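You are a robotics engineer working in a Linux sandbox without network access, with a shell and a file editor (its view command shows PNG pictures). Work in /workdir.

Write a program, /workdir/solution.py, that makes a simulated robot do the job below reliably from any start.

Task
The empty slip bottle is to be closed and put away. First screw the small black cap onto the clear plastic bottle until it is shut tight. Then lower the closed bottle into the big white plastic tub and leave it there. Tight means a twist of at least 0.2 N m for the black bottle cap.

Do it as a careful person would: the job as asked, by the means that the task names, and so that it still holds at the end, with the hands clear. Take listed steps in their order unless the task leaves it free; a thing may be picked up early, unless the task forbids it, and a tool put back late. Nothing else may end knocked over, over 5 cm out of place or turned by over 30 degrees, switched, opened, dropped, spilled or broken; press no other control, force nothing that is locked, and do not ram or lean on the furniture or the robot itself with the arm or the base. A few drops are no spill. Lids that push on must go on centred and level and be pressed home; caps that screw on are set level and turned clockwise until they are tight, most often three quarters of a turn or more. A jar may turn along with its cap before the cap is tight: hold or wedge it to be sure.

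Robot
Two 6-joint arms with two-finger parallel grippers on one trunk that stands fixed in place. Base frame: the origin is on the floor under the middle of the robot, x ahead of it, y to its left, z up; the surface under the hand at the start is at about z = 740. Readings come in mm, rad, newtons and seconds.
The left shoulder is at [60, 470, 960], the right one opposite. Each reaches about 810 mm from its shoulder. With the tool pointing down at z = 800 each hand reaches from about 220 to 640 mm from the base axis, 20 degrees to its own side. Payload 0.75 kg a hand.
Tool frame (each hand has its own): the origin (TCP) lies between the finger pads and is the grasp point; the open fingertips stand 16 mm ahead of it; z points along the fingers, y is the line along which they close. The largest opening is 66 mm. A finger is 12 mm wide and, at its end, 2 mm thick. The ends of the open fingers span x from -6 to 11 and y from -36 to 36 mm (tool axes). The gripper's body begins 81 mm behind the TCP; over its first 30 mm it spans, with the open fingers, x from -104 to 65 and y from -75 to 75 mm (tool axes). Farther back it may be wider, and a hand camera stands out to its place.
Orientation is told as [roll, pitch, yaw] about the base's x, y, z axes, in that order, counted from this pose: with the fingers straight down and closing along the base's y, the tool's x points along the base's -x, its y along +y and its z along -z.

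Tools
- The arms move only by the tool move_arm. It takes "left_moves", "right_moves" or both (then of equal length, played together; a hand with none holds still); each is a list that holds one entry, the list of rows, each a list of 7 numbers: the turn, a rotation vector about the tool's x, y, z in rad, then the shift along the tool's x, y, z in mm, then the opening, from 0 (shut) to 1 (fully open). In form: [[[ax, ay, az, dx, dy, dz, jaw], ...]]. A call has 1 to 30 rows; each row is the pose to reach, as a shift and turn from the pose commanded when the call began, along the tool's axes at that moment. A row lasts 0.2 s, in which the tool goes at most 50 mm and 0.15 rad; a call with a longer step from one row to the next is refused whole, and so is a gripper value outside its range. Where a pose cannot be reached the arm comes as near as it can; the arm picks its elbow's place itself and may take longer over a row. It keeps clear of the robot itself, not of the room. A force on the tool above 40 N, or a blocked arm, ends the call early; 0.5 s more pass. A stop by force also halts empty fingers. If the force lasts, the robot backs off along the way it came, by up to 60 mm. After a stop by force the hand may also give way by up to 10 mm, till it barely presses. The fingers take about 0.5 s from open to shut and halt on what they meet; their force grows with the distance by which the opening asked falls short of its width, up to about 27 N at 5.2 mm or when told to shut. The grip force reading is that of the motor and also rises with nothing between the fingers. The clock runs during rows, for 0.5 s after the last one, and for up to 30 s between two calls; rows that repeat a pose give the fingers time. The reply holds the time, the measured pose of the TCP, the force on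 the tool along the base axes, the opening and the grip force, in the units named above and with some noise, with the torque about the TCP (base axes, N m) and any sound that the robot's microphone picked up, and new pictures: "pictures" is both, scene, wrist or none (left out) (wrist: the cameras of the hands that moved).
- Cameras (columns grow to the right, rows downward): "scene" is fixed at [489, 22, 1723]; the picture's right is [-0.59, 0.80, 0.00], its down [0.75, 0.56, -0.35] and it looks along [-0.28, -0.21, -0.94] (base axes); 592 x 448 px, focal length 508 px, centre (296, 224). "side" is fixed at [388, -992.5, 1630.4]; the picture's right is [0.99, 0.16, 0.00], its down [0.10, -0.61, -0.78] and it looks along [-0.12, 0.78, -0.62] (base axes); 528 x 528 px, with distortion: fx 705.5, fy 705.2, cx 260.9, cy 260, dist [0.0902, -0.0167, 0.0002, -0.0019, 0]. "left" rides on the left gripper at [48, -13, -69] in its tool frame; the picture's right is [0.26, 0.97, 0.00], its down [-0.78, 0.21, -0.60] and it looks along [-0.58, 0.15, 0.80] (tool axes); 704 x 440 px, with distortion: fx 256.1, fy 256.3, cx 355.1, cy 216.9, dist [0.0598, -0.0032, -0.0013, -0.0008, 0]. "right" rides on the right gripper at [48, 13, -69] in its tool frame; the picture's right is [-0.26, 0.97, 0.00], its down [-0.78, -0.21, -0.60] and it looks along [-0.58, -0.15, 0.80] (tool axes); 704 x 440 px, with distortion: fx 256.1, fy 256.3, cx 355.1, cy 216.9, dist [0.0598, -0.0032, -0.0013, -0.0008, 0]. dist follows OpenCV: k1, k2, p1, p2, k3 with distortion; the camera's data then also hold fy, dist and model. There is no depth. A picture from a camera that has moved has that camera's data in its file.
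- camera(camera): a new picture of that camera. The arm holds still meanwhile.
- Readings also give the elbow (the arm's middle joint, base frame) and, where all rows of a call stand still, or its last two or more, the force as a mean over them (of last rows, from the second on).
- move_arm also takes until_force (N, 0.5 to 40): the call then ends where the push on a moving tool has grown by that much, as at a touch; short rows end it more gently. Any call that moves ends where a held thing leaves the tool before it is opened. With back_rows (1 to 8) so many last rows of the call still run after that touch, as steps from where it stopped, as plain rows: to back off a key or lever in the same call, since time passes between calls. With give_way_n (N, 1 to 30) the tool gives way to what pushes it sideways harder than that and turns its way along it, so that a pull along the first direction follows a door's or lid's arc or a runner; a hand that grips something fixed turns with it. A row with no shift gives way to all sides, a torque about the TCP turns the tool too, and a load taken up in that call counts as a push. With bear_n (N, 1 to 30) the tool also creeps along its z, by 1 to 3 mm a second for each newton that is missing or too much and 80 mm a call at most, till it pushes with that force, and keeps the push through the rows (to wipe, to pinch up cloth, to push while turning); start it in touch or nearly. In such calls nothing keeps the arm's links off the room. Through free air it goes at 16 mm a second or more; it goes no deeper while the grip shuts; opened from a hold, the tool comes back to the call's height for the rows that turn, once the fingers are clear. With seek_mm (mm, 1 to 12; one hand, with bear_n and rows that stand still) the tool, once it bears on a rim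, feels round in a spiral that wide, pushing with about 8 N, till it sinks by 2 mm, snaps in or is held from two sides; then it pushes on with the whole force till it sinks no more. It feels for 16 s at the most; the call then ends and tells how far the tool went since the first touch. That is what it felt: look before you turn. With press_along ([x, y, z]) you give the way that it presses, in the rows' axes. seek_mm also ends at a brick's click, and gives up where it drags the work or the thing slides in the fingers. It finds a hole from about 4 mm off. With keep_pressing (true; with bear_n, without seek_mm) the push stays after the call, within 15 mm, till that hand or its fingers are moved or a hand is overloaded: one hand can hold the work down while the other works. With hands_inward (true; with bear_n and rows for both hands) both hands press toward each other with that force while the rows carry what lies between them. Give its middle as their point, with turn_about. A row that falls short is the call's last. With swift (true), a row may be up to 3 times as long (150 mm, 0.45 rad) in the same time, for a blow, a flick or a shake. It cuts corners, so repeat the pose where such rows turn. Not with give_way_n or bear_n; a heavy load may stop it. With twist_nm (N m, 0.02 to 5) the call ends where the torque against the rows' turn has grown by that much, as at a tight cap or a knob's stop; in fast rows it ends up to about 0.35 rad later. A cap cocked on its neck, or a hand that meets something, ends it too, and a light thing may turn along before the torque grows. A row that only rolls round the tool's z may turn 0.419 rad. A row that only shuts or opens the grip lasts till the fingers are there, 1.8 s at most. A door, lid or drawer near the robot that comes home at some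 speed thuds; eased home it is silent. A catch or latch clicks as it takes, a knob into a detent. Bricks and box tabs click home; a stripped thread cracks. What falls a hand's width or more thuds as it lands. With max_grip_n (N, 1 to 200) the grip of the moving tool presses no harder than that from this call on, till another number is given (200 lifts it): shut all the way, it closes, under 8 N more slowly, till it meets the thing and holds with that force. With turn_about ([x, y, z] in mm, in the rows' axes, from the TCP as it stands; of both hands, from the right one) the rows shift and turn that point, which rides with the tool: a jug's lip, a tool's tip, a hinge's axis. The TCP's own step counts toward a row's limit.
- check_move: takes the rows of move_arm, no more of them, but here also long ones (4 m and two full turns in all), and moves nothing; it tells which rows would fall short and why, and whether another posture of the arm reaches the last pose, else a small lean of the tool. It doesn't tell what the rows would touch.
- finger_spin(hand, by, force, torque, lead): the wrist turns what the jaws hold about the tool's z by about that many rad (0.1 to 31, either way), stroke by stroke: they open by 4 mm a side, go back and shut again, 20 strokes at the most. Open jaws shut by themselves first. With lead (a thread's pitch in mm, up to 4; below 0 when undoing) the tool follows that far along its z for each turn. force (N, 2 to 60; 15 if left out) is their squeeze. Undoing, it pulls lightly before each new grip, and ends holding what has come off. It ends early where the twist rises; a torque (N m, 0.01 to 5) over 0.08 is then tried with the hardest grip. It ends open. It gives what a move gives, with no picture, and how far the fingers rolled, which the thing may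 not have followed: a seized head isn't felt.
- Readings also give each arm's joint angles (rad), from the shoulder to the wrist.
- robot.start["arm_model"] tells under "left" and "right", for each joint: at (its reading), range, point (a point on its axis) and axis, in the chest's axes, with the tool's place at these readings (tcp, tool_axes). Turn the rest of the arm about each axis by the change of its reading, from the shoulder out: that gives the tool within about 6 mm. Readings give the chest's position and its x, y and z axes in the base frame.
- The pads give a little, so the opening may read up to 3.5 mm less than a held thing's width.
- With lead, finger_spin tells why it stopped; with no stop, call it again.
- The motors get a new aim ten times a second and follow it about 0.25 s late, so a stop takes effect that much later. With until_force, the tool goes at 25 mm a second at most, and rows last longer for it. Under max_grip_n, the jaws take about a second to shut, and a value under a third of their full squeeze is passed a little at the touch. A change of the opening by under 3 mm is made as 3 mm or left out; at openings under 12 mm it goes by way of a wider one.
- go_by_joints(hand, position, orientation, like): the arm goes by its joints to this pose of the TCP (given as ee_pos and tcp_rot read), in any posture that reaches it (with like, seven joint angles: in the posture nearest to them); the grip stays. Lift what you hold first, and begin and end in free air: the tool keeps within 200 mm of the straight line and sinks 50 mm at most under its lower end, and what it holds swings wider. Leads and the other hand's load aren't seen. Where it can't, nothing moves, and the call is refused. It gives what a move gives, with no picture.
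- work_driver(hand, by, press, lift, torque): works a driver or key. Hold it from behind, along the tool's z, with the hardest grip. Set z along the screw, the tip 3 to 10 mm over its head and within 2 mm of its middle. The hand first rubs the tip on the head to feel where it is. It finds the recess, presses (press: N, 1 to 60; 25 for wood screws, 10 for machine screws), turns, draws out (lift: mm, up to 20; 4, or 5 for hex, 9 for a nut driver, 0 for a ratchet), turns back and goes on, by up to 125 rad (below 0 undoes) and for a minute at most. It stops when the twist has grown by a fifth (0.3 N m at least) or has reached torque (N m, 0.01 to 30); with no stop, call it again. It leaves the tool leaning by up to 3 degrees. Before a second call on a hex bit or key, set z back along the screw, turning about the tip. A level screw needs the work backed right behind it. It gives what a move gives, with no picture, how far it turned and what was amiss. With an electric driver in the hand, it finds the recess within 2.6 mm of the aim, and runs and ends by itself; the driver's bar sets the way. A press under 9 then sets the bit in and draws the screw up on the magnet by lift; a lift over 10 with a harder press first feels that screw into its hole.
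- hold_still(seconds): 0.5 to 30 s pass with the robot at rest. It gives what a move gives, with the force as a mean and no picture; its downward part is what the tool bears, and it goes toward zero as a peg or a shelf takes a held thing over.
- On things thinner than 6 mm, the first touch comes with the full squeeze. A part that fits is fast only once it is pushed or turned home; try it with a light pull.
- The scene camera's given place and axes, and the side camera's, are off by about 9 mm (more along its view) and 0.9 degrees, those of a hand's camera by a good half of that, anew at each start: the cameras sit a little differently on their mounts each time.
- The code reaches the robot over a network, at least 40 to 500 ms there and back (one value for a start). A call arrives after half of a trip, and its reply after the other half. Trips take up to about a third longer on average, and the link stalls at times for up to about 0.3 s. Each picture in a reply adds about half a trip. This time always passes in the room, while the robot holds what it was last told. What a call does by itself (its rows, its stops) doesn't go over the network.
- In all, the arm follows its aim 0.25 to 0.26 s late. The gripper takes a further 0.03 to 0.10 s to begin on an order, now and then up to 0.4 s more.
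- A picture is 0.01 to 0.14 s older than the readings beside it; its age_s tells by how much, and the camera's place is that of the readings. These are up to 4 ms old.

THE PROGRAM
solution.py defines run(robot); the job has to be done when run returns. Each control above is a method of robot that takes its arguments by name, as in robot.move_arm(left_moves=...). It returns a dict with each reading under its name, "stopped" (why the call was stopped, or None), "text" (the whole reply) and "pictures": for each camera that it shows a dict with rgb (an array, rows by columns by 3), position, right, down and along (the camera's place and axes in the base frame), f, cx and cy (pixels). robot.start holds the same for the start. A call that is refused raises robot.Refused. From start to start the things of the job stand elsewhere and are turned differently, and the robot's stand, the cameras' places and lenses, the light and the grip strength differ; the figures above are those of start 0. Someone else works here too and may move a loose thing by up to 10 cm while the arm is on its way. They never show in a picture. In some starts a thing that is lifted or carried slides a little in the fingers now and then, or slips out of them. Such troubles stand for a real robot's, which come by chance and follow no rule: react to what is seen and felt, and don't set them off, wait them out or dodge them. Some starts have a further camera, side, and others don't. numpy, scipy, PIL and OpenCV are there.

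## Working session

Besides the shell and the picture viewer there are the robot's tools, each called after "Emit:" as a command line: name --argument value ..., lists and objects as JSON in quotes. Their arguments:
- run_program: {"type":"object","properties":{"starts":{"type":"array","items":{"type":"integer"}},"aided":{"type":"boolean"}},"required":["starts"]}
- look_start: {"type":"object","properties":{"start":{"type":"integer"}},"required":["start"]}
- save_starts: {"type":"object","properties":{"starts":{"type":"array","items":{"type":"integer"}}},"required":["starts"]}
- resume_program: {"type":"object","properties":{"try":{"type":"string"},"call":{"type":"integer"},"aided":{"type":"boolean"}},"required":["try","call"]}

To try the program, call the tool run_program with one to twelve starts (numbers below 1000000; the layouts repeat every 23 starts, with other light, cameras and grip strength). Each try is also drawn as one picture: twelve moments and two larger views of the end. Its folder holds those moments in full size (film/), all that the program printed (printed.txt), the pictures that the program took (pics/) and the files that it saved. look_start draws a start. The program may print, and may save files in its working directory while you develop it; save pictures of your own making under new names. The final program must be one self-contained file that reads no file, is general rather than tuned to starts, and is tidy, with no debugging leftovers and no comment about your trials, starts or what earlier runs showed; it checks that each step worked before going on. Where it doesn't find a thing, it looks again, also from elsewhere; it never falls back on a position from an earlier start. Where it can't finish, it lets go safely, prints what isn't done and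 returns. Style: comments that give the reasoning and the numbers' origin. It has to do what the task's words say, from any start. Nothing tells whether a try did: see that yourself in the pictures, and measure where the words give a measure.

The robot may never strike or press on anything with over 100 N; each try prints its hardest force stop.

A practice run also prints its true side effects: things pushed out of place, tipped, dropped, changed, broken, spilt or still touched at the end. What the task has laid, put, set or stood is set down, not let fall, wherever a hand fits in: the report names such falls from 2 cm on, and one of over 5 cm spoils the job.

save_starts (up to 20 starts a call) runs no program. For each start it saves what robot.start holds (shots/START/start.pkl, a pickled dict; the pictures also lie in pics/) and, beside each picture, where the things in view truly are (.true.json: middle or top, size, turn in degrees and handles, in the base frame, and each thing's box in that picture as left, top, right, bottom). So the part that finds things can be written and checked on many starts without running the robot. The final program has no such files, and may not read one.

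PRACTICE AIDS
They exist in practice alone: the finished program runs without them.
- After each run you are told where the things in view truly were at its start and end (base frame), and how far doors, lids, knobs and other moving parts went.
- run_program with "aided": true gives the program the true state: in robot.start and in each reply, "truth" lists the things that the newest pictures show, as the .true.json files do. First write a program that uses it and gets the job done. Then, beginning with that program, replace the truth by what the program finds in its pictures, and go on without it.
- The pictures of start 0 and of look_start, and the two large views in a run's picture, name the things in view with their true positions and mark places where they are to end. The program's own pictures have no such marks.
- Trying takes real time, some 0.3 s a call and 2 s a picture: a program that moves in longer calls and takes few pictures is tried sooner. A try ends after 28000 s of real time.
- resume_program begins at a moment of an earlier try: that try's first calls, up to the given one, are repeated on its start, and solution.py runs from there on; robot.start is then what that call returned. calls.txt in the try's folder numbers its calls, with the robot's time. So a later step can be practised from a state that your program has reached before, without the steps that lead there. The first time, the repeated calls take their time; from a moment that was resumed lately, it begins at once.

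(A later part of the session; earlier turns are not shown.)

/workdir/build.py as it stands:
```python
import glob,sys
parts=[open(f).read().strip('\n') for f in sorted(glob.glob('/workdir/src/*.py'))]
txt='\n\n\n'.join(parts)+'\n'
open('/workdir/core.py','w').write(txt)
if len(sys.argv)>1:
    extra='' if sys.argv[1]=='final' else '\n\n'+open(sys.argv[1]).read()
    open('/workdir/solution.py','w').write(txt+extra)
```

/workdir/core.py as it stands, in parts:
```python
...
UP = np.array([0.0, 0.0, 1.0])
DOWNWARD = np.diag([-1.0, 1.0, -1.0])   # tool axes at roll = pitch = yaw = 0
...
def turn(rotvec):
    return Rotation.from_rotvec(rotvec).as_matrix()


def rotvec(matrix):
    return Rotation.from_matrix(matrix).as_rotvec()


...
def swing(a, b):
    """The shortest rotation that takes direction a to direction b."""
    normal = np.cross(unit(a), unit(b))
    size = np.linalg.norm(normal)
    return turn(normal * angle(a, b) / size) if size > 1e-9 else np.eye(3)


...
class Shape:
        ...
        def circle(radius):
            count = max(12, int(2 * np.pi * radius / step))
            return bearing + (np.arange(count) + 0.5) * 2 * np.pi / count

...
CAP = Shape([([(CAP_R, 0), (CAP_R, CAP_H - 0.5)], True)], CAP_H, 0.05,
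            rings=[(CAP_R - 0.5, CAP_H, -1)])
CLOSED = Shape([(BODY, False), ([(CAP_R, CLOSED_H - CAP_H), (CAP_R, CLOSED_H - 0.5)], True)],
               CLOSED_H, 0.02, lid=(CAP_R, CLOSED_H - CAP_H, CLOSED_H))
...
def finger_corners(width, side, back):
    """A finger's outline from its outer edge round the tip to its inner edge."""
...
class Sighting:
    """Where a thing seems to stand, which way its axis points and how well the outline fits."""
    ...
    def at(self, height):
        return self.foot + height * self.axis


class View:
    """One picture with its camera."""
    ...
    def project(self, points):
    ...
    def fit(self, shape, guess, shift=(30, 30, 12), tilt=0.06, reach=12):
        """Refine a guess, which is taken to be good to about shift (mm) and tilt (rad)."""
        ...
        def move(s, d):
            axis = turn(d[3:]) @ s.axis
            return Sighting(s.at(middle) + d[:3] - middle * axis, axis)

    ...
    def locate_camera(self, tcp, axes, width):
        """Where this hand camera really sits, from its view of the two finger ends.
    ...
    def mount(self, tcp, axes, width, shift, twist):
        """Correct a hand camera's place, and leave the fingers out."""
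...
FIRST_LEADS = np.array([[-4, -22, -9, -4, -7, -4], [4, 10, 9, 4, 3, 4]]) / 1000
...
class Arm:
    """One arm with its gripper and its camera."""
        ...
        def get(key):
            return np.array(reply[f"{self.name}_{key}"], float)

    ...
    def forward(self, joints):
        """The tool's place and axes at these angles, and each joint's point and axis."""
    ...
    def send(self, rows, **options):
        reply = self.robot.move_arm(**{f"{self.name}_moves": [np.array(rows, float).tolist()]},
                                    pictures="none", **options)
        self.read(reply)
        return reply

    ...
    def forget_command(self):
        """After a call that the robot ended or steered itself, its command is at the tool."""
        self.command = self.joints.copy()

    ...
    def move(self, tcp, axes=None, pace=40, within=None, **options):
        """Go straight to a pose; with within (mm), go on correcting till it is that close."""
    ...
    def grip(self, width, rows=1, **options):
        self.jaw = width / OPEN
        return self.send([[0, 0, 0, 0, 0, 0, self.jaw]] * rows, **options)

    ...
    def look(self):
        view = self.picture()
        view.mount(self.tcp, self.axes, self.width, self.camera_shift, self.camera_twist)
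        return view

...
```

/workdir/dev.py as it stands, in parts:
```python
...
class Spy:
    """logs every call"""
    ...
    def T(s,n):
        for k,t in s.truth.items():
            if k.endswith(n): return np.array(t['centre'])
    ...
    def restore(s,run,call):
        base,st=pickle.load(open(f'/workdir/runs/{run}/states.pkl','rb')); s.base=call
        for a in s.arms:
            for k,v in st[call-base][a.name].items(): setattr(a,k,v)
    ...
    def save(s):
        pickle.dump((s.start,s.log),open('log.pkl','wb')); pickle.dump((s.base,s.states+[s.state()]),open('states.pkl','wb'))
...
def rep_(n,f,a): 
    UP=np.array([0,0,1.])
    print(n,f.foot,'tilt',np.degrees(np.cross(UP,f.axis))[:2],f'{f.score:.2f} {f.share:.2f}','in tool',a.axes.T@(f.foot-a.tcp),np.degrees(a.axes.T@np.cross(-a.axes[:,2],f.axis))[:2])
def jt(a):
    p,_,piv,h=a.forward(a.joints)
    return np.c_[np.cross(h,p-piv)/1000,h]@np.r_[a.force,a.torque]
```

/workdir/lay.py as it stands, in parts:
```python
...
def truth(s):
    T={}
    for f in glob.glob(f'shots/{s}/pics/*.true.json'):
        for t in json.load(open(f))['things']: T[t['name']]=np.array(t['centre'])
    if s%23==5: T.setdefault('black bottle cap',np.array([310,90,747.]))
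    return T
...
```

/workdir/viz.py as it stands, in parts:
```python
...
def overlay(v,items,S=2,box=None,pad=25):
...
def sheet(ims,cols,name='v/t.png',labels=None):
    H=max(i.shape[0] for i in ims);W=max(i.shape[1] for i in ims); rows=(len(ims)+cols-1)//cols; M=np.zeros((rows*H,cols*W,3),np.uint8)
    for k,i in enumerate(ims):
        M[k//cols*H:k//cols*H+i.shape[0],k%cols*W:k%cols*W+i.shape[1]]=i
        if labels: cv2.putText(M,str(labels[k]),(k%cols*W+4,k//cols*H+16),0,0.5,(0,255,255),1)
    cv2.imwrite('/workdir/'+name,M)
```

```bash
cd /workdir && cut -c1-220 runs/009_start18/printed.txt | head -52
```

```text
cal 0.8206641723171104 [ 1.  -5.4 -5.1] [ 0.   0.3 -0.4]
cap [363.9 148.4 732.8] tilt [ 1.  -0.1] 0.77 1.00 in tool [ 3.6  9.8 96.4] [-0.9  0.6]
cap [363.6 146.8 733.4] tilt [0.4 0.1] 0.80 1.00 in tool [-3.1 -1.4 44.3] [ 0.5 -0.5]
cap [363.9 146.1 733.4] tilt [ 0.4 -0. ] 0.69 1.00 in tool [-0.5  0.1 37.1] [-0. -0.]
cap [375.3 149.5 725.7] tilt [-5.   3.2] 0.36 0.73 in tool [-5.3 -1.6 29. ] [ 6.8 -1.7]
held [300.9  11.4 908.8] tilt [-2.6 -2.5] 0.52 0.81 in tool [-2.2  2.2 21.8] [ 6.1 -1.5]
bottle [309.1  27.6 734.1] tilt [ 3.  -0.6] 0.89 0.62 in tool [-30.7 -20.6 193.6] [ 5.1 -7.3]
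   gap 45.35949672423376 side [-6.4 -7.2 -0.4] angle 5.8934265362838225 rel -32 bot [304.0, 11.0, 804.0] y85 t0 cap [299.0, 3.0, 925.0] t11
held [300.4  11.7 907.3] tilt [-1.7  0.4] 0.58 0.84 in tool [-2.6  2.6 23.4] [ 3.4 -2.9]
bottle [308.9  27.2 734.4] tilt [ 2.9 -0.6] 0.89 0.63 in tool [-30.3 -20.3 193.3] [ 5.  -7.2]
   gap 43.46585925111948 side [-6.7 -6.9 -0.4] angle 4.64254005069105 rel -32 bot [304.0, 11.0, 804.0] y85 t0 cap [299.0, 4.0, 924.0] t11
held [307.3  19.7 885.7] tilt [ 6.1 -2.6] 0.62 0.81 in tool [-2.4  2.6 21.2] [ 2.6 -2.8]
bottle [307.8  27.9 735.4] tilt [ 3.2 -0.1] 0.87 0.69 in tool [ -2.9   3.2 171.7] [-0.4 -0.3]
   gap 20.49801157861292 side [-0.3  0.2  0. ] angle 3.903371673272708 rel -33 bot [304.0, 11.0, 804.0] y85 t0 cap [304.0, 10.0, 900.0] t3
held [308.3  19.5 874.8] tilt [ 6.4 -2.1] 0.63 0.81 in tool [-2.   2.3 21.2] [ 2.2 -2.7]
bottle [307.8  27.3 735.6] tilt [ 3.2 -0.1] 0.84 0.65 in tool [ -1.6   3.6 160.6] [-0.2  0.2]
   gap 9.410667718360722 side [0.8 0.  0. ] angle 3.776554342549125 rel -33 bot [304.0, 11.0, 804.0] y85 t0 cap [305.0, 10.0, 889.0] t2
held [306.9  20.  870.7] tilt [ 5.8 -2.7] 0.63 0.78 in tool [-1.8  2.4 22.1] [ 2.8 -2.4]
bottle [307.9  27.2 735.3] tilt [ 3.2 -0.2] 0.85 0.63 in tool [ -1.8   2.  157.7] [-0.  -0.2]
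   gap 5.574770890271771 side [-0.5  0.5  0. ] angle 3.5819839478906834 rel -33 bot [304.0, 11.0, 804.0] y85 t0 cap [304.0, 10.0, 885.0] t3
 [42] 43.2 l [308.2, 20.2, 886.1] F[3.9, -5.5, 4.5] Tz0.03 w37.8 q7 2.8    rel -33 bot [304.0, 11.0, 804.0] y85 t0 cap [302.0, 13.0, 879.0] t2
      d 2.0 off [ 1.8 15.3 -2.3  1.1  1.5 -2.1] tau [-0.42, -2.39, -2.67, -0.21, -0.87, 0.02]
 [43] 44.2 l [308.1, 20.2, 885.7] F[-9.2, 16.6, 0.3] Tz-0.01 w37.8 q7 2.8    rel -33 bot [304.0, 11.0, 804.0] y85 t0 cap [302.0, 13.0, 879.0] t2
      d 4.0 off [  1.4  13.6 -11.2   1.8  -0.3  -2.6] tau [0.03, 1.27, 5.09, 0.12, 3.8, -0.01]
 [44] 45.2 l [308.8, 18.4, 885.0] F[-7.2, 11.9, 1.5] Tz-0.01 w37.8 q7 2.8    rel -33 bot [304.0, 11.0, 804.0] y85 t0 cap [303.0, 11.0, 878.0] t2
      d 6.0 off [ 1.5 10.9 -4.5  0.4 -4.7 -2.3] tau [0.3, 0.68, 3.77, 0.19, 3.2, -0.02]
 [45] 46.2 l [308.5, 19.3, 882.1] F[3.1, -5.8, 5.6] Tz0.02 w37.8 q7 2.8    rel -33 bot [304.0, 11.0, 805.0] y85 t0 cap [303.0, 12.0, 875.0] t2
      d 8.0 off [ 1.6 10.2  5.5  1.1 -2.7 -2.7] tau [0.02, -3.03, -3.02, -0.02, -0.9, 0.01]
 [46] 47.2 l [308.8, 18.4, 881.9] F[-3.0, 8.6, 1.8] Tz0.0 w37.8 q7 2.8    rel -33 bot [304.0, 11.0, 804.0] y85 t0 cap [303.0, 11.0, 875.0] t3
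      d 10.0 off [ 1.1  9.8 -5.1  1.6 -3.6 -3.3] tau [-0.78, 0.17, 2.37, -0.19, 2.21, -0.02]
 [47] 48.1 l [308.7, 19.6, 879.8] F[2.3, -6.6, 5.4] Tz0.02 w37.8 q7 2.798    rel -33 bot [304.0, 11.0, 805.0] y85 t0 cap [303.0, 13.0, 873.0] t2
      d 12.0 off [-3.1 10.   5.9  0.6 -4.2  0. ] tau [0.59, -2.92, -3.01, 0.21, -0.91, 0.01]
 [48] 49.1 l [309.2, 18.8, 876.6] F[-12.0, 19.5, -0.5] Tz0.03 w37.8 q7 2.798    rel -33 bot [304.0, 10.0, 805.0] y85 t2 cap [304.0, 12.0, 869.0] t2
      d 14.0 off [-2.7 11.2  1.4 -0.2 -9.9  0.6] tau [0.52, 1.97, 6.3, 0.33, 4.37, 0.04]
 [49] 50.1 l [309.2, 19.5, 876.7] F[11.3, -22.5, -1.4] Tz0.0 w37.8 q7 2.794    rel -34 bot [304.0, 10.0, 806.0] y85 t2 cap [304.0, 13.0, 870.0] t2
      d 16.0 off [ -1.3 -29.5  12.4  -2.2  -9.8   2.2] tau [0.52, -0.97, -6.22, 0.02, -4.63, -0.01]
 [50] 51.1 l [309.5, 19.4, 876.7] F[13.3, -22.2, -0.7] Tz0.0 w37.8 q7 2.796    rel -34 bot [305.0, 10.0, 806.0] y85 t2 cap [304.0, 12.0, 870.0] t2
      d 18.0 off [  3.  -27.7  12.9  -3.6 -10.4   2.1] tau [-0.45, -1.35, -6.58, -0.14, -4.72, -0.02]
 [51] 52.1 l [309.6, 19.0, 876.4] F[1.4, -2.4, 12.1] Tz-0.01 w37.8 q7 2.796    rel -34 bot [305.0, 10.0, 805.0] y85 t2 cap [304.0, 12.0, 869.0] t2
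      d 20.0 off [ 1.8 24.8 11.9 -1.1 -8.1  0.3] tau [-0.02, -5.9, -3.61, -0.16, 0.11, -0.02]
 [52] 53.1 l [309.8, 17.3, 876.1] F[5.2, -9.0, 14.7] Tz-0.01 w37.8 q7 2.796    rel -34 bot [305.0, 9.0, 805.0] y85 t1 cap [304.0, 10.0, 869.0] t2
      d 22.0 off [ 1.1 25.6 16.5 -2.6 -6.6 -0.1] tau [-0.1, -7.88, -6.47, -0.1, -1.38, -0.03]
 [53] 54.1 l [310.0, 16.5, 875.6] F[8.5, -14.9, 17.7] Tz-0.02 w37.8 q7 2.796    rel -33 bot [305.0, 8.0, 805.0] y85 t1 cap [304.0, 9.0, 869.0] t1
      d 24.0 off [ 0.7 28.1 17.4 -2.4 -4.6 -0.7] tau [-0.11, -10.03, -9.24, -0.15, -2.74, -0.04]
 [54] 55.1 l [310.3, 15.7, 875.2] F[6.2, -12.3, 18.3] Tz-0.01 w37.8 q7 2.796    rel -33 bot [305.0, 8.0, 804.0] y85 t0 cap [305.0, 8.0, 868.0] t1
      d 26.0 off [ 0.9 30.9 17.9 -3.5 -2.  -0.4] tau [0.27, -10.18, -8.6, 0.05, -2.19, -0.03]
 [55] 56.1 l [310.4, 15.5, 875.1] F[8.9, -14.4, 20.7] Tz-0.02 w37.8 q7 2.796    rel -33 bot [305.0, 8.0, 804.0] y85 t0 cap [305.0, 8.0, 868.0] t1
      d 28.0 off [ 0.9 34.3 18.4 -3.6 -2.7 -0.4] tau [-0.42, -11.62, -10.1, -0.21, -2.75, -0.04]
 [56] 57.1 l [310.6, 15.1, 875.1] F[7.8, -14.2, 21.1] Tz-0.01 w37.8 q7 2.796    rel -33 bot [305.0, 8.0, 804.0] y85 t0 cap [305.0, 8.0, 868.0] t0
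      d 30.0 off [ 1.  37.7 19.2 -3.9 -2.7  1.7] tau [0.02, -11.76, -10.02, -0.03, -2.6, -0.03]
 [57] 58.1 l [310.6, 15.0, 875.0] F[7.9, -14.1, 23.0] Tz-0.06 w37.8 q7 2.796    rel -33 bot [305.0, 8.0, 804.0] y85 t0 cap [305.0, 8.0, 868.0] t0
      d 32.0 off [ 0.6 42.  18.1 -3.4 -2.5  0.9] tau [-0.0, -12.81, -10.64, -0.05, -2.67, -0.08]
```

```bash
cd /workdir && cat > rv.py <<'E'
"""replay views of a run: V(run) -> list of (call index, View mounted, reply, tcp, axes)"""
from core import *
import pickle
def pose(rep,h): return np.array(rep[h+'_ee_pos'],float), Rotation.from_euler('xyz',rep[h+'_tcp_rot']).as_matrix()@DOWNWARD, rep[h+'_gripper_width']
def views(run,mount=True):
    start,log=pickle.load(open(f'/workdir/runs/{run}/log.pkl','rb')); base,st=pickle.load(open(f'/workdir/runs/{run}/states.pkl','rb'))
    out=[]
    for i,(n,kw,rep) in enumerate(log):
        if n=='camera':
            h=kw['camera']; v=View(rep['pictures'][h]); v.rep=rep; v.call=base+i+1; v.name=h; v.pic=rep['pictures'][h]
            v.truth={t['name'].split()[-1]:t for t in rep.get('truth',[])}
            if h in('left','right'):
                v.tcp,v.tool,v.width=pose(rep,h); s=st[i+1][h]
                if mount: v.mount(v.tcp,v.tool,v.width,s['camera_shift'],s['camera_twist'])
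            out.append(v)
    return out
E
python3 -c "
from rv import *; from viz import *
V=views('009_start18'); print([v.call for v in V])
ims=[(255*(v.rgb[:,:,::-1]/255.)**0.6).astype(np.uint8)[120:400,200:520] for v in V]
ims=[cv2.resize(i,None,fx=2,fy=2,interpolation=cv2.INTER_CUBIC) for i in [ims[k] for k in (3,4,5,8)]]
sheet(ims,2)"
```

```text
[3, 5, 11, 14, 21, 27, 28, 31, 35, 41, 59]
```

View /workdir/v/t.png

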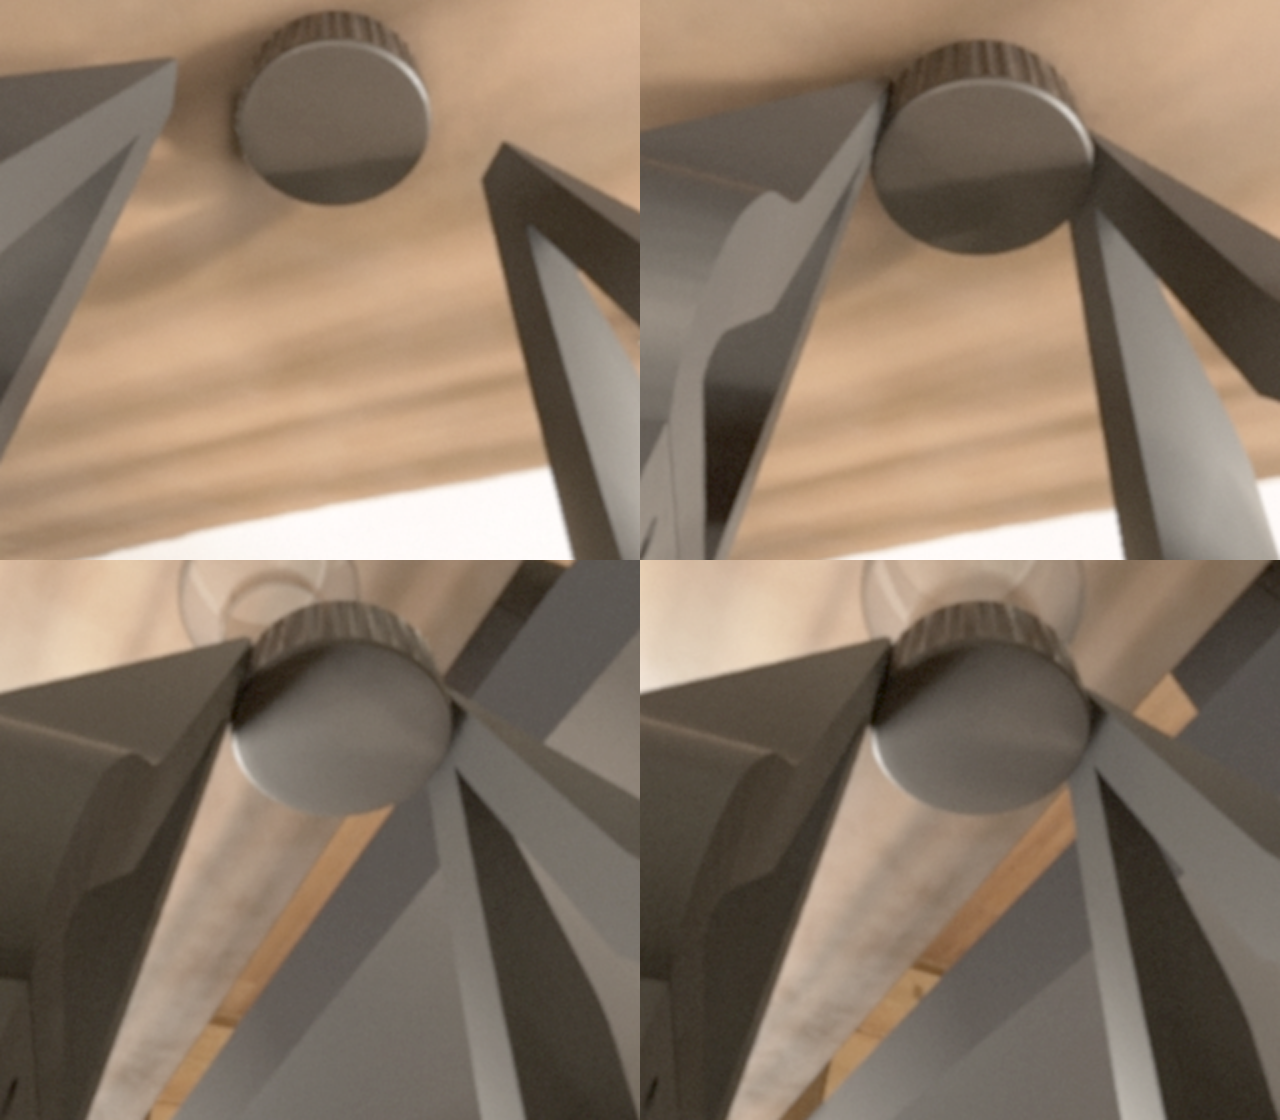

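```bash
cd /workdir && cat > t1.py <<'E'
from rv import *; from viz import *
np.set_printoptions(linewidth=200,suppress=True,precision=1)
V=views('009_start18'); ims=[]
for k in (1,2,3,4,5,8):
    v=V[k]
    g=Sighting(v.tcp+v.tool@[0,0,19],-v.tool[:,2]) if k>3 else Sighting([363.6,146.8,733.4],UP)
    f=v.fit(CAP,g,shift=(6,6,6),tilt=.04)
    print(k,v.tcp,v.tool.T@(f.foot-v.tcp),np.degrees(v.tool.T@np.cross(-v.tool[:,2],f.axis)),f.score,f.share,v.truth['cap'])
    ims.append(overlay(v,[(CAP,f)],S=3,pad=20))
sheet(ims,3)
E
python3 t1.py; cat runs/009_start18/calls.txt | head -24 | tr '\n' ';'; python3 -c "
import pickle
s,log=pickle.load(open('/workdir/runs/009_start18/log.pkl','rb'))
for i,(n,kw,r) in enumerate(log[:24]): print(i+1,n,r['left_ee_pos'],r['left_tcp_rot'],r['left_ft_force'],r['left_gripper_width'],r['left_grip_force'],r.get('stopped'))"
```

```text
1 [359.5 139.3 829.2] [ 3.6  9.8 96.4] [-1.   0.4  0. ] 0.7656013129526397 1.0 {'name': 'black bottle cap', 'centre': [360.0, 140.0, 747.0], 'size': [40.0, 40.0, 16.0], 'yaw': -90.0, 'tilt': 0, 'foot_top_z': [739.0, 755.0]}
2 [362.5 149.2 777.7] [-3.1 -1.4 44.3] [ 0.7 -0.5 -0. ] 0.7944260224188117 1.0 {'name': 'black bottle cap', 'centre': [360.0, 140.0, 747.0], 'size': [40.0, 40.0, 16.0], 'yaw': -90.0, 'tilt': 0, 'foot_top_z': [739.0, 755.0]}
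3 [363.5 146.2 770.5] [-0.5  0.1 37.1] [-0. -0. -0.] 0.6941438630048035 1.0 {'name': 'black bottle cap', 'centre': [360.0, 140.0, 747.0], 'size': [40.0, 40.0, 16.0], 'yaw': -90.0, 'tilt': 0, 'foot_top_z': [739.0, 755.0]}
4 [372.6 154.1 754.7] [-0.6  0.7 20.8] [0.2 0.3 0. ] 0.8517626972579894 0.7115384615384616 {'name': 'black bottle cap', 'centre': [369.0, 149.0, 748.0], 'size': [40.0, 40.0, 16.0], 'yaw': -92.0, 'tilt': 0, 'foot_top_z': [740.0, 756.0]}
5 [304.7  11.5 930.5] [-1.5  2.8 21.2] [-0.5  2.8  0. ] 0.6775178803008444 0.8198757763975155 {'name': 'black bottle cap', 'centre': [299.0, 3.0, 925.0], 'size': [40.0, 40.0, 16.0], 'yaw': 53.0, 'tilt': 11, 'foot_top_z': [912.0, 937.0]}
8 [310.7  16.6 895.9] [-1.4  2.6 20.5] [-0.6  2.9  0. ] 0.7008627425798832 0.7672955974842768 {'name': 'black bottle cap', 'centre': [305.0, 10.0, 889.0], 'size': [40.0, 40.0, 16.0], 'yaw': 52.0, 'tilt': 2, 'foot_top_z': [880.0, 898.0]}
1 2.2 s move_arm;2 4.6 s move_arm;3 4.8 s camera;4 6.8 s move_arm;5 6.9 s camera;6 9.0 s move_arm;7 9.8 s move_arm;8 10.6 s move_arm;9 11.4 s move_arm;10 12.2 s move_arm;11 12.3 s camera;12 13.4 s move_arm;13 14.2 s move_arm;14 14.3 s camera;15 15.8 s move_arm;16 16.6 s move_arm;17 17.4 s move_arm;18 18.2 s move_arm;19 19.0 s move_arm;20 20.5 s move_arm;21 20.6 s camera;22 22.9 s move_arm;23 27.9 s move_arm;24 28.9 s move_arm;1 move_arm [283.8, 61.2, 1084.8] [0.012, 0.005, -0.002] [2.8, -4.0, 2.5] 66.0 0.0 None
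2 move_arm [360.1, 141.1, 930.6] [-0.004, -0.003, -0.829] [2.1, -3.2, 7.0] 66.0 0.0 None
3 camera [360.1, 141.1, 930.6] [-0.004, -0.003, -0.829] [2.1, -3.2, 7.0] 66.0 0.0 None
4 move_arm [359.5, 139.3, 829.2] [-0.004, 0.002, -0.834] [3.6, -3.5, 5.5] 66.0 0.1 None
5 camera [359.5, 139.3, 829.2] [-0.004, 0.002, -0.834] [3.6, -3.5, 5.5] 66.0 0.1 None
6 move_arm [363.5, 145.1, 777.4] [0.009, 0.009, -0.841] [2.0, -2.6, 4.9] 66.0 0.0 None
7 move_arm [361.5, 148.0, 775.3] [0.01, 0.018, -0.834] [11.2, -14.1, -6.4] 66.0 0.0 None
8 move_arm [365.3, 145.9, 778.2] [0.014, 0.006, -0.831] [-2.6, 1.6, -9.3] 66.0 0.1 None
9 move_arm [365.4, 146.4, 779.4] [0.007, 0.003, -0.824] [8.6, -11.4, -7.2] 66.0 0.0 None
10 move_arm [362.5, 149.2, 777.7] [0.012, 0.014, -0.832] [5.0, -4.4, 3.8] 66.0 0.0 None
11 camera [362.5, 149.2, 777.7] [0.012, 0.014, -0.832] [5.0, -4.4, 3.8] 66.0 0.0 None
12 move_arm [362.1, 147.0, 770.2] [0.0, 0.012, -0.834] [-9.2, 10.4, 4.9] 66.0 0.0 None
13 move_arm [363.5, 146.2, 770.5] [0.004, 0.005, -0.834] [1.6, -1.6, -7.6] 66.0 0.1 None
14 camera [363.5, 146.2, 770.5] [0.004, 0.005, -0.834] [1.6, -1.6, -7.6] 66.0 0.1 None
15 move_arm [364.8, 146.5, 755.0] [0.009, 0.004, -0.831] [-8.4, 9.2, 9.3] 66.0 0.1 None
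16 move_arm [365.0, 146.5, 755.0] [0.009, 0.002, -0.827] [-6.7, 5.9, 13.1] 66.0 0.1 None
17 move_arm [365.4, 146.3, 755.1] [0.002, 0.0, -0.818] [-4.2, 4.2, 18.5] 66.0 0.0 None
18 move_arm [365.3, 146.4, 754.9] [0.007, 0.002, -0.826] [-4.3, 5.4, 19.5] 66.0 0.1 None
19 move_arm [365.3, 146.5, 754.9] [0.007, 0.002, -0.829] [-7.0, 9.4, 25.6] 66.0 0.1 None
20 move_arm [372.6, 154.1, 754.7] [0.019, 0.003, -0.84] [-8.4, 19.8, 23.7] 38.1 33.0 None
21 camera [372.6, 154.1, 754.7] [0.019, 0.003, -0.84] [-8.4, 19.8, 23.7] 38.1 33.0 None
22 move_arm [362.0, 146.5, 925.0] [0.01, 0.004, -0.883] [-1.2, 1.0, -10.2] 38.1 32.1 None
23 move_arm [305.2, 8.1, 916.8] [0.059, 0.07, 1.713] [-10.3, 18.8, -1.5] 38.1 33.0 None
24 move_arm [305.1, 10.8, 926.5] [0.068, 0.07, 1.726] [-1.1, 1.2, -9.6] 38.1 32.5 None
```

View /workdir/v/t.png

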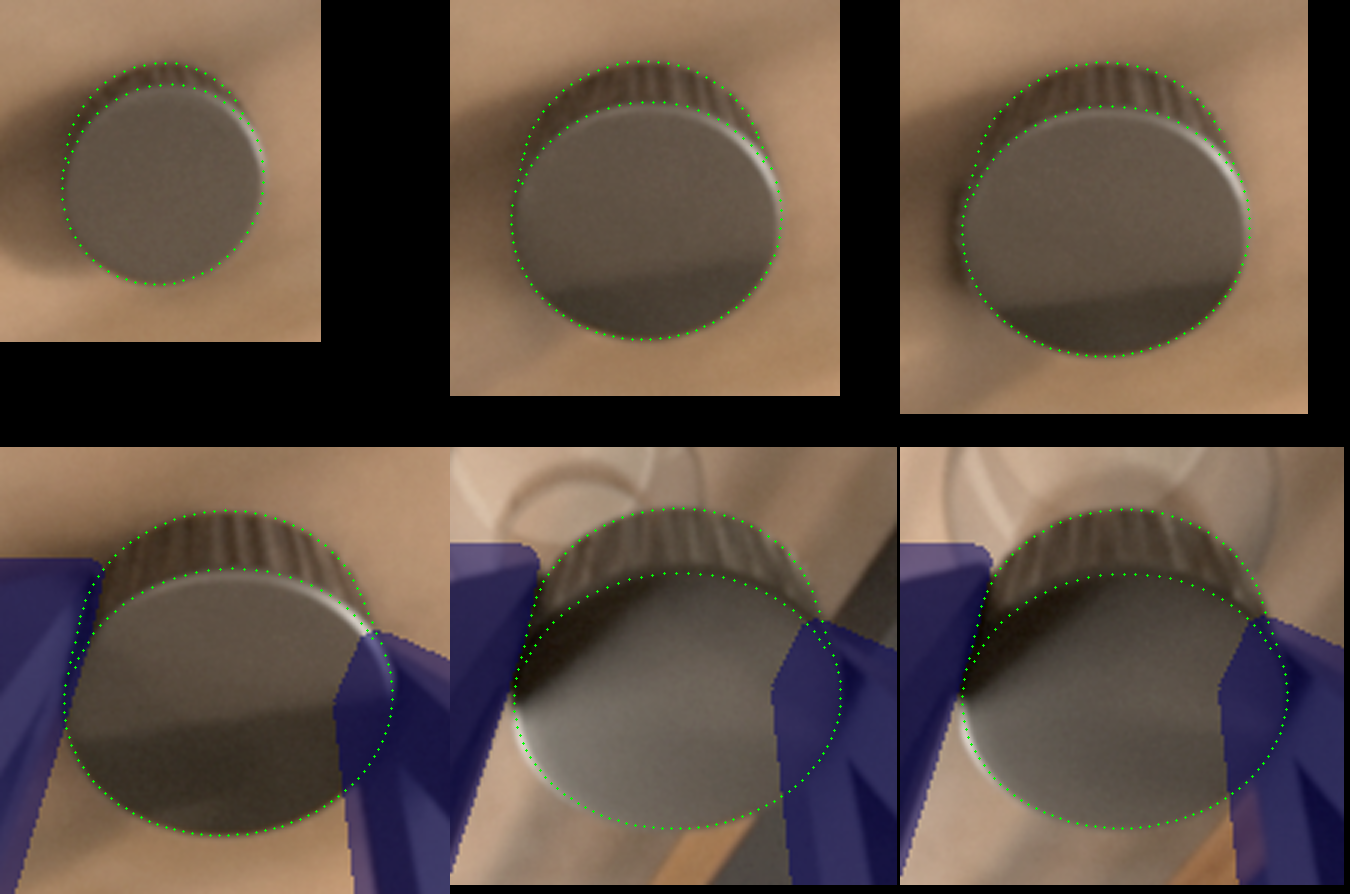

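```bash
cd /workdir && cat > t1.py <<'E'
from rv import *; from viz import *
np.set_printoptions(linewidth=200,suppress=True,precision=2)
V=views('009_start18',mount=False)
for v in V:
    print(v.call,v.tool.T@(v.eye-v.tcp),(v.tool.T@v.axes).round(3).ravel(),v.pic.get('age_s'),v.width)
    sh,tw,sc=v.locate_camera(v.tcp,v.tool,v.width); print('     ',sh,np.degrees(tw),sc)
import pickle
for s in (0,1,2,18):
  d=pickle.load(open(f'shots/{s}/start.pkl','rb'))
  for h in('left','right'):
    v=View(d['pictures'][h]); p,R,w=pose(d,h); print(s,h,R.T@(v.eye-p),(R.T@v.axes).round(4).ravel().tolist())
E
python3 t1.py
```

```text
3 [ 48.13 -13.49 -68.29] [ 0.26 -0.78 -0.58  0.97  0.2   0.15 -0.   -0.6   0.8 ] 0.046 66.0
      [ 1.02 -5.42 -5.09] [ 0.03  0.3  -0.36] 0.8206641723171104
5 [ 48.33 -13.66 -68.05] [ 0.26 -0.78 -0.58  0.97  0.2   0.15 -0.   -0.6   0.8 ] 0.028 66.0
      [ 0.81 -5.34 -5.4 ] [ 0.02  0.22 -0.38] 0.8784342439663484
11 [ 48.43 -13.43 -67.99] [ 0.26 -0.78 -0.58  0.97  0.2   0.15 -0.   -0.6   0.8 ] 0.026 66.0
      [-0.84 -2.15  0.19] [-0.14  0.25  0.49] 0.7760540470926457
14 [ 48.24 -13.38 -68.41] [ 0.26 -0.78 -0.58  0.97  0.2   0.15 -0.   -0.6   0.8 ] 0.045 66.0
      [-0.65 -2.23  0.54] [-0.16  0.26  0.5 ] 0.7708743300145614
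21 [ 48.12 -13.37 -68.02] [ 0.26 -0.78 -0.58  0.97  0.21  0.15 -0.   -0.6   0.8 ] 0.035 38.1
      [-0.65 -3.92 -0.84] [ 0.04  0.15 -0.04] 0.4483441775668582
27 [ 47.69 -11.58 -67.54] [ 0.26 -0.77 -0.58  0.97  0.21  0.15  0.   -0.6   0.8 ] 0.054 38.1
      [-1.29 -6.94  1.34] [ 0.48  0.17 -0.62] 0.48791143800793424
28 [ 47.56 -11.58 -66.14] [ 0.26 -0.77 -0.58  0.97  0.21  0.15 -0.   -0.6   0.8 ] 0.03 38.1
      [-5.5  -6.66  9.06] [0.15 0.45 0.01] 0.507606235435555
31 [ 47.58 -11.64 -68.79] [ 0.26 -0.78 -0.58  0.97  0.21  0.15 -0.   -0.6   0.8 ] 0.029 37.8
      [ 1.01 -6.56 -3.48] [ 0.13  0.38 -0.08] 0.44711049474620385
35 [ 47.93 -11.92 -68.79] [ 0.26 -0.78 -0.58  0.97  0.21  0.15 -0.   -0.6   0.8 ] 0.044 37.8
      [-6.29 -6.11 12.42] [0.13 0.37 0.02] 0.4961774160081544
41 [ 48.   -11.59 -67.8 ] [ 0.26 -0.78 -0.58  0.97  0.21  0.15  0.   -0.6   0.8 ] 0.039 37.8
      [-6.32 -6.31 11.27] [0.09 0.36 0.04] 0.500703906217396
59 [ 47.66 -11.35 -68.25] [ 0.26 -0.78 -0.58  0.97  0.21  0.15  0.   -0.6   0.8 ] 0.031 37.8
      [-6.   -6.65 11.8 ] [0.11 0.36 0.03] 0.5104677565072859
0 left [ 48.15 -13.28 -68.33] [0.2576, -0.7747, -0.5774, 0.9663, 0.2055, 0.1554, -0.0017, -0.598, 0.8015]
0 right [ 47.78  13.08 -68.59] [-0.2547, -0.775, -0.5784, 0.967, -0.2061, -0.1498, -0.0032, -0.5975, 0.8019]
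1 left [ 47.68 -13.69 -67.89] [0.2565, -0.7749, -0.5777, 0.9665, 0.2059, 0.153, 0.0004, -0.5976, 0.8018]
1 right [ 48.15  13.11 -68.4 ] [-0.2552, -0.7758, -0.5771, 0.9669, -0.2047, -0.1524, 0.0001, -0.5969, 0.8023]
2 left [ 47.95 -11.72 -68.25] [0.2578, -0.7744, -0.5778, 0.9662, 0.2079, 0.1523, 0.0022, -0.5975, 0.8019]
2 right [ 47.42  12.54 -68.55] [-0.2567, -0.7751, -0.5774, 0.9665, -0.2053, -0.1541, 0.0009, -0.5976, 0.8018]
18 left [ 48.71 -12.78 -68.32] [0.2574, -0.7761, -0.5756, 0.9663, 0.2061, 0.1542, -0.0011, -0.5959, 0.803]
18 right [ 47.35  13.12 -68.06] [-0.2556, -0.7761, -0.5765, 0.9668, -0.206, -0.1513, -0.0013, -0.596, 0.803]
```

```bash
cd /workdir && cat > t1.py <<'E'
from rv import *; from viz import *
np.set_printoptions(linewidth=200,suppress=True,precision=2)
V=views('009_start18',mount=False); ims=[]
for k in (1,3):
    v=V[k]
    sh,tw,sc=v.locate_camera(v.tcp,v.tool,v.width); print('     ',sh,np.degrees(tw),sc)
    v.eye=v.eye+v.tool@sh; v.axes=turn(v.tool@tw)@v.axes
    im=(255*(v.rgb[:,:,::-1]/255.)**0.6).astype(np.uint8)
    for side in(-1,1):
        P=v.project(finger_corners(66,side,45)@v.tool.T+v.tcp); c=P[2].astype(int); x0,y0=c[0]-(70 if side<0 else 25),c[1]-25; S=6
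        cr=cv2.resize(im[y0:y0+80,x0:x0+100],None,fx=S,fy=S,interpolation=cv2.INTER_CUBIC)
        for a,b in zip(P,P[1:]):
            for t in np.linspace(0,1,25):
                p=a+t*(b-a); cv2.circle(cr,(int((p[0]-x0+.5)*S),int((p[1]-y0+.5)*S)),1,(0,255,0),-1)
        ims.append(cr)
sheet(ims,2)
E
python3 t1.py
```

```text
      [ 0.81 -5.34 -5.4 ] [ 0.02  0.22 -0.38] 0.8784342439663484
      [-0.65 -2.23  0.54] [-0.16  0.26  0.5 ] 0.7708743300145614
```

View /workdir/v/t.png

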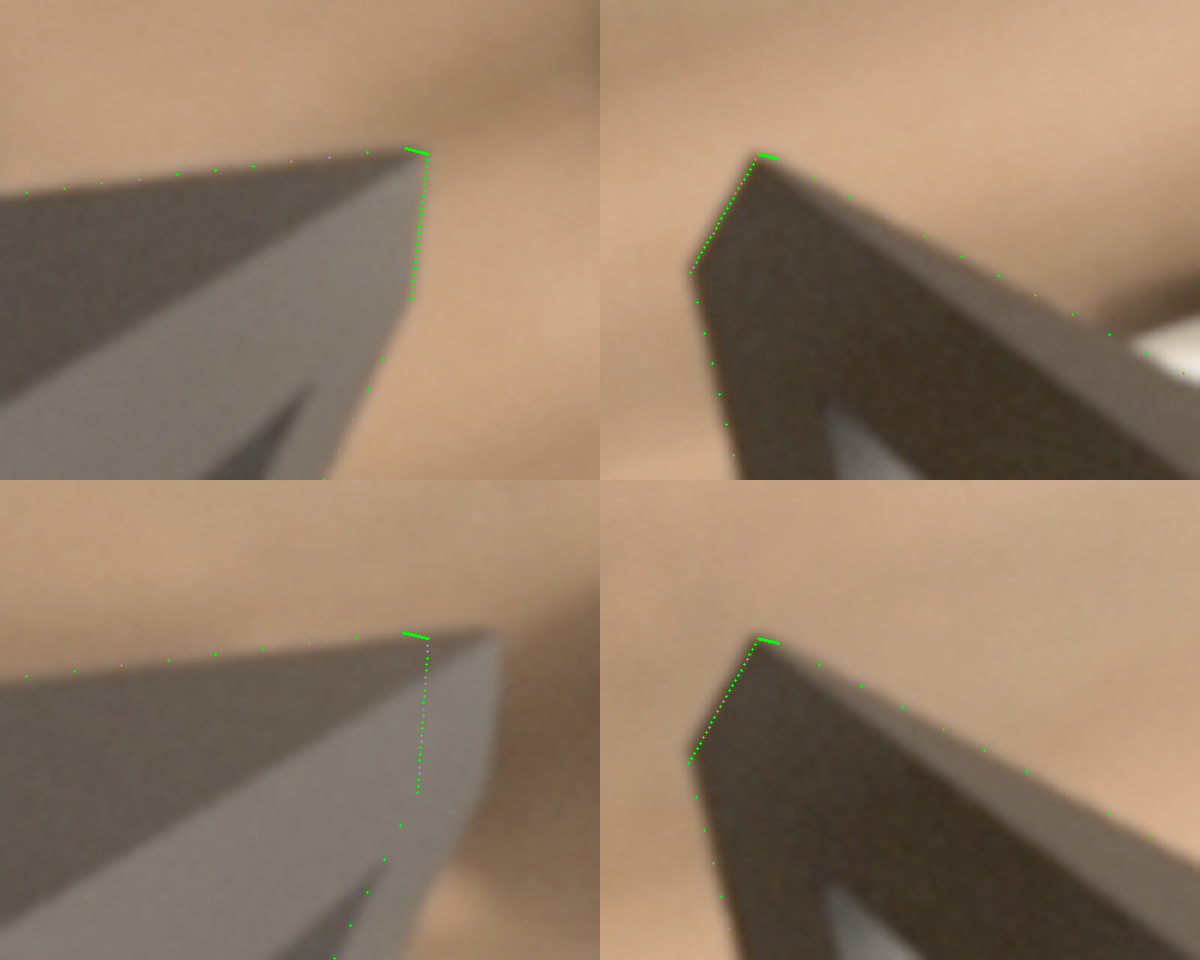

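```bash
cd /workdir
cat > x5.py <<'E'
import sys; sys.path.insert(0,'/workdir')
from dev import *
def run(robot):
    r=Spy(robot,0)
    try: go(r)
    finally: r.save()
def roll(L,by,step,**kw):
    n=int(np.ceil(abs(by)/step)); rep=L.send([[0,0,by*k/n,0,0,0,L.jaw] for k in range(1,n+1)],**kw)
    L.command[5]-=by
    if rep['stopped']: print(rep['stopped']); L.forget_command()
    return rep
def jump(L,dq):
    tcp,axes=L.forward(L.command)[:2]; L.command=L.command+dq; p,f=L.forward(L.command)[:2]
    return L.send([[*rotvec(axes.T@f),*(axes.T@(p-tcp)),L.jaw]]*2)
def go(r):
    L=Arm(r,'left'); r.arms=[L]; r.restore('009_start18',59); L.leads=FIRST_LEADS.copy()
    r.verbose=2
    jump(L,np.array([0,-10,-6,0,0,0])/1e3)
    for i in range(7):
        roll(L,0.8,0.4); print('      off',(L.command-L.joints)*1e3)
    # unload
    jump(L,np.r_[(L.joints-L.command)[:5]+np.array([0,-6,0,0,-2])/1e3,0])
    L.grip(66,rows=2)
    roll(L,-5.6,0.4)
    v=L.look(); c=v.fit(CLOSED,Sighting(L.tcp+L.axes@[0,0,138],-L.axes[:,2]),shift=(6,6,6),tilt=.04); rep_('closed',c,L)
    L.move(c.at(141),swing(-L.axes[:,2],c.axis)@L.axes,pace=10,within=1)
    v=L.look(); c=v.fit(CLOSED,c,shift=(6,6,6),tilt=.04); rep_('closed',c,L)
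    L.grip(0)
    v=L.look(); c=v.fit(CLOSED,c,shift=(6,6,6),tilt=.04); rep_('closed',c,L)
    for k in (20,30,38,44):
        jump(L,np.r_[(L.joints-L.command)[:5]+np.array([0,k,k*0.4,0,-2])/1e3,0]); print('      off',(L.command-L.joints)*1e3,np.round(jt(L),2).tolist())
    for i in range(22):
        roll(L,0.2,0.1); print('      off',(L.command-L.joints)*1e3)
    L.look()
E
python3 build.py x5.py
```

```text
(no output)
```

Emit:
resume_program --try "009_start18" --call 59 --aided true

```text
start 18: the program ran to its end; ended at 103 s after 44 calls; force stops 0; side effects: slip bottle/cap is still touched; picture: runs/010_start18/film.png
truly, at the start (base frame, mm): slip bottle middle [304.0, 11.0, 804.0], turned 85.0 degrees; reclaim tub middle [320.0, -218.0, 805.0], turned -88.0 degrees; black bottle cap middle [360.0, 140.0, 747.0], turned -90.0 degrees; wire scoring tool middle [473.0, 259.0, 746.0], turned -86.0 degrees
truly, at the end (base frame, mm): slip bottle middle [305.0, 9.0, 804.0], turned -139.0 degrees; reclaim tub middle [320.0, -218.0, 805.0], turned -88.0 degrees; black bottle cap middle [305.0, 9.0, 865.0], turned -159.0 degrees; wire scoring tool middle [473.0, 259.0, 746.0], turned -86.0 degrees; wooden spoon middle [512.0, 400.0, 747.0], turned -89.0 degrees
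-7.8, 22.5] Tz0.37 w38.7 q7 0.819    rel -20 bot [298.0, 8.0, 804.0] y-2 t0 cap [298.0, 8.0, 864.0] t0
      off [ -3.8  45.2  12.   -6.5  -1.8 -20.9]
 [91] 91.6 l [306.6, 14.9, 874.4] F[0.7, -4.5, 20.2] Tz0.31 w38.7 q7 0.62    rel -21 bot [299.0, 9.0, 804.0] y-13 t0 cap [299.0, 9.0, 864.0] t0
      off [ -2.8  44.8  12.1  -4.9  -2.  -21. ]
 [92] 92.6 l [307.3, 15.2, 874.6] F[1.2, -5.4, 20.5] Tz0.28 w38.7 q7 0.419    rel -21 bot [300.0, 9.0, 804.0] y-24 t0 cap [300.0, 10.0, 864.0] t0
      off [ -2.7  45.1  12.1  -1.   -1.9 -20.8]
 [93] 93.6 l [308.3, 15.5, 874.6] F[0.9, -3.0, 20.9] Tz0.31 w38.7 q7 0.22    rel -21 bot [301.0, 10.0, 804.0] y-35 t0 cap [301.0, 10.0, 864.0] t0
      off [ -0.6  45.3  11.8  -1.2  -0.4 -23.6]
 [94] 94.5 l [308.8, 15.9, 874.7] F[0.7, -0.4, 19.5] Tz0.28 w38.7 q7 0.016    rel -21 bot [302.0, 11.0, 804.0] y-47 t0 cap [302.0, 11.0, 865.0] t0
      off [  0.3  44.3  13.9  -0.1  -3.6 -17.9]
 [95] 95.5 l [309.4, 15.7, 874.8] F[1.9, -3.0, 20.0] Tz0.32 w38.7 q7 -0.18    rel -21 bot [303.0, 11.0, 804.0] y-58 t0 cap [303.0, 11.0, 864.0] t0
      off [  0.9  45.1  12.8   0.6  -0.  -24.6]
 [96] 96.5 l [309.5, 15.8, 874.9] F[-2.9, 4.1, 16.9] Tz0.21 w38.7 q7 -0.384    rel -21 bot [303.0, 11.0, 804.0] y-70 t0 cap [303.0, 11.0, 865.0] t0
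      off [  1.7  45.5  12.4  -0.6   0.3 -17.8]
 [97] 97.6 l [309.6, 15.8, 874.9] F[-0.5, 1.1, 18.8] Tz0.24 w38.7 q7 -0.585    rel -21 bot [304.0, 11.0, 804.0] y-81 t0 cap [304.0, 11.0, 864.0] t0
      off [  1.7  44.9  13.6  -0.2  -0.7 -19.1]
 [98] 98.6 l [309.7, 15.8, 874.9] F[-0.9, 0.9, 18.0] Tz0.19 w38.7 q7 -0.784    rel -21 bot [304.0, 11.0, 804.0] y-93 t0 cap [304.0, 11.0, 865.0] t0
      off [  1.9  43.9  15.4  -0.2  -2.4 -18.1]
 [99] 99.6 l [309.9, 15.7, 874.9] F[-1.9, 4.3, 17.0] Tz0.23 w38.7 q7 -0.988    rel -21 bot [305.0, 10.0, 804.0] y-104 t0 cap [305.0, 10.0, 865.0] t0
      off [  2.3  44.4  14.5  -0.3  -0.3 -14. ]
 [100] 100.7 l [309.9, 15.5, 874.6] F[2.7, -4.4, 19.7] Tz0.27 w38.7 q7 -1.183    rel -21 bot [305.0, 10.0, 804.0] y-116 t0 cap [305.0, 10.0, 865.0] t0
      off [  2.2  44.1  14.   -0.5   1.6 -18.2]
 [101] 101.7 l [309.7, 15.3, 874.7] F[-4.0, 8.4, 15.9] Tz0.25 w38.7 q7 -1.381    rel -21 bot [305.0, 10.0, 804.0] y-127 t0 cap [305.0, 10.0, 865.0] t0
      off [  1.7  44.4  13.8  -0.5   2.3 -23.7]
 [102] 102.7 l [309.5, 15.2, 874.7] F[-3.1, 6.4, 17.2] Tz0.27 w38.7 q7 -1.58    rel -21 bot [305.0, 9.0, 804.0] y-138 t0 cap [305.0, 9.0, 865.0] t0
      off [  1.5  44.1  14.4  -1.2   1.7 -22.7]
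```

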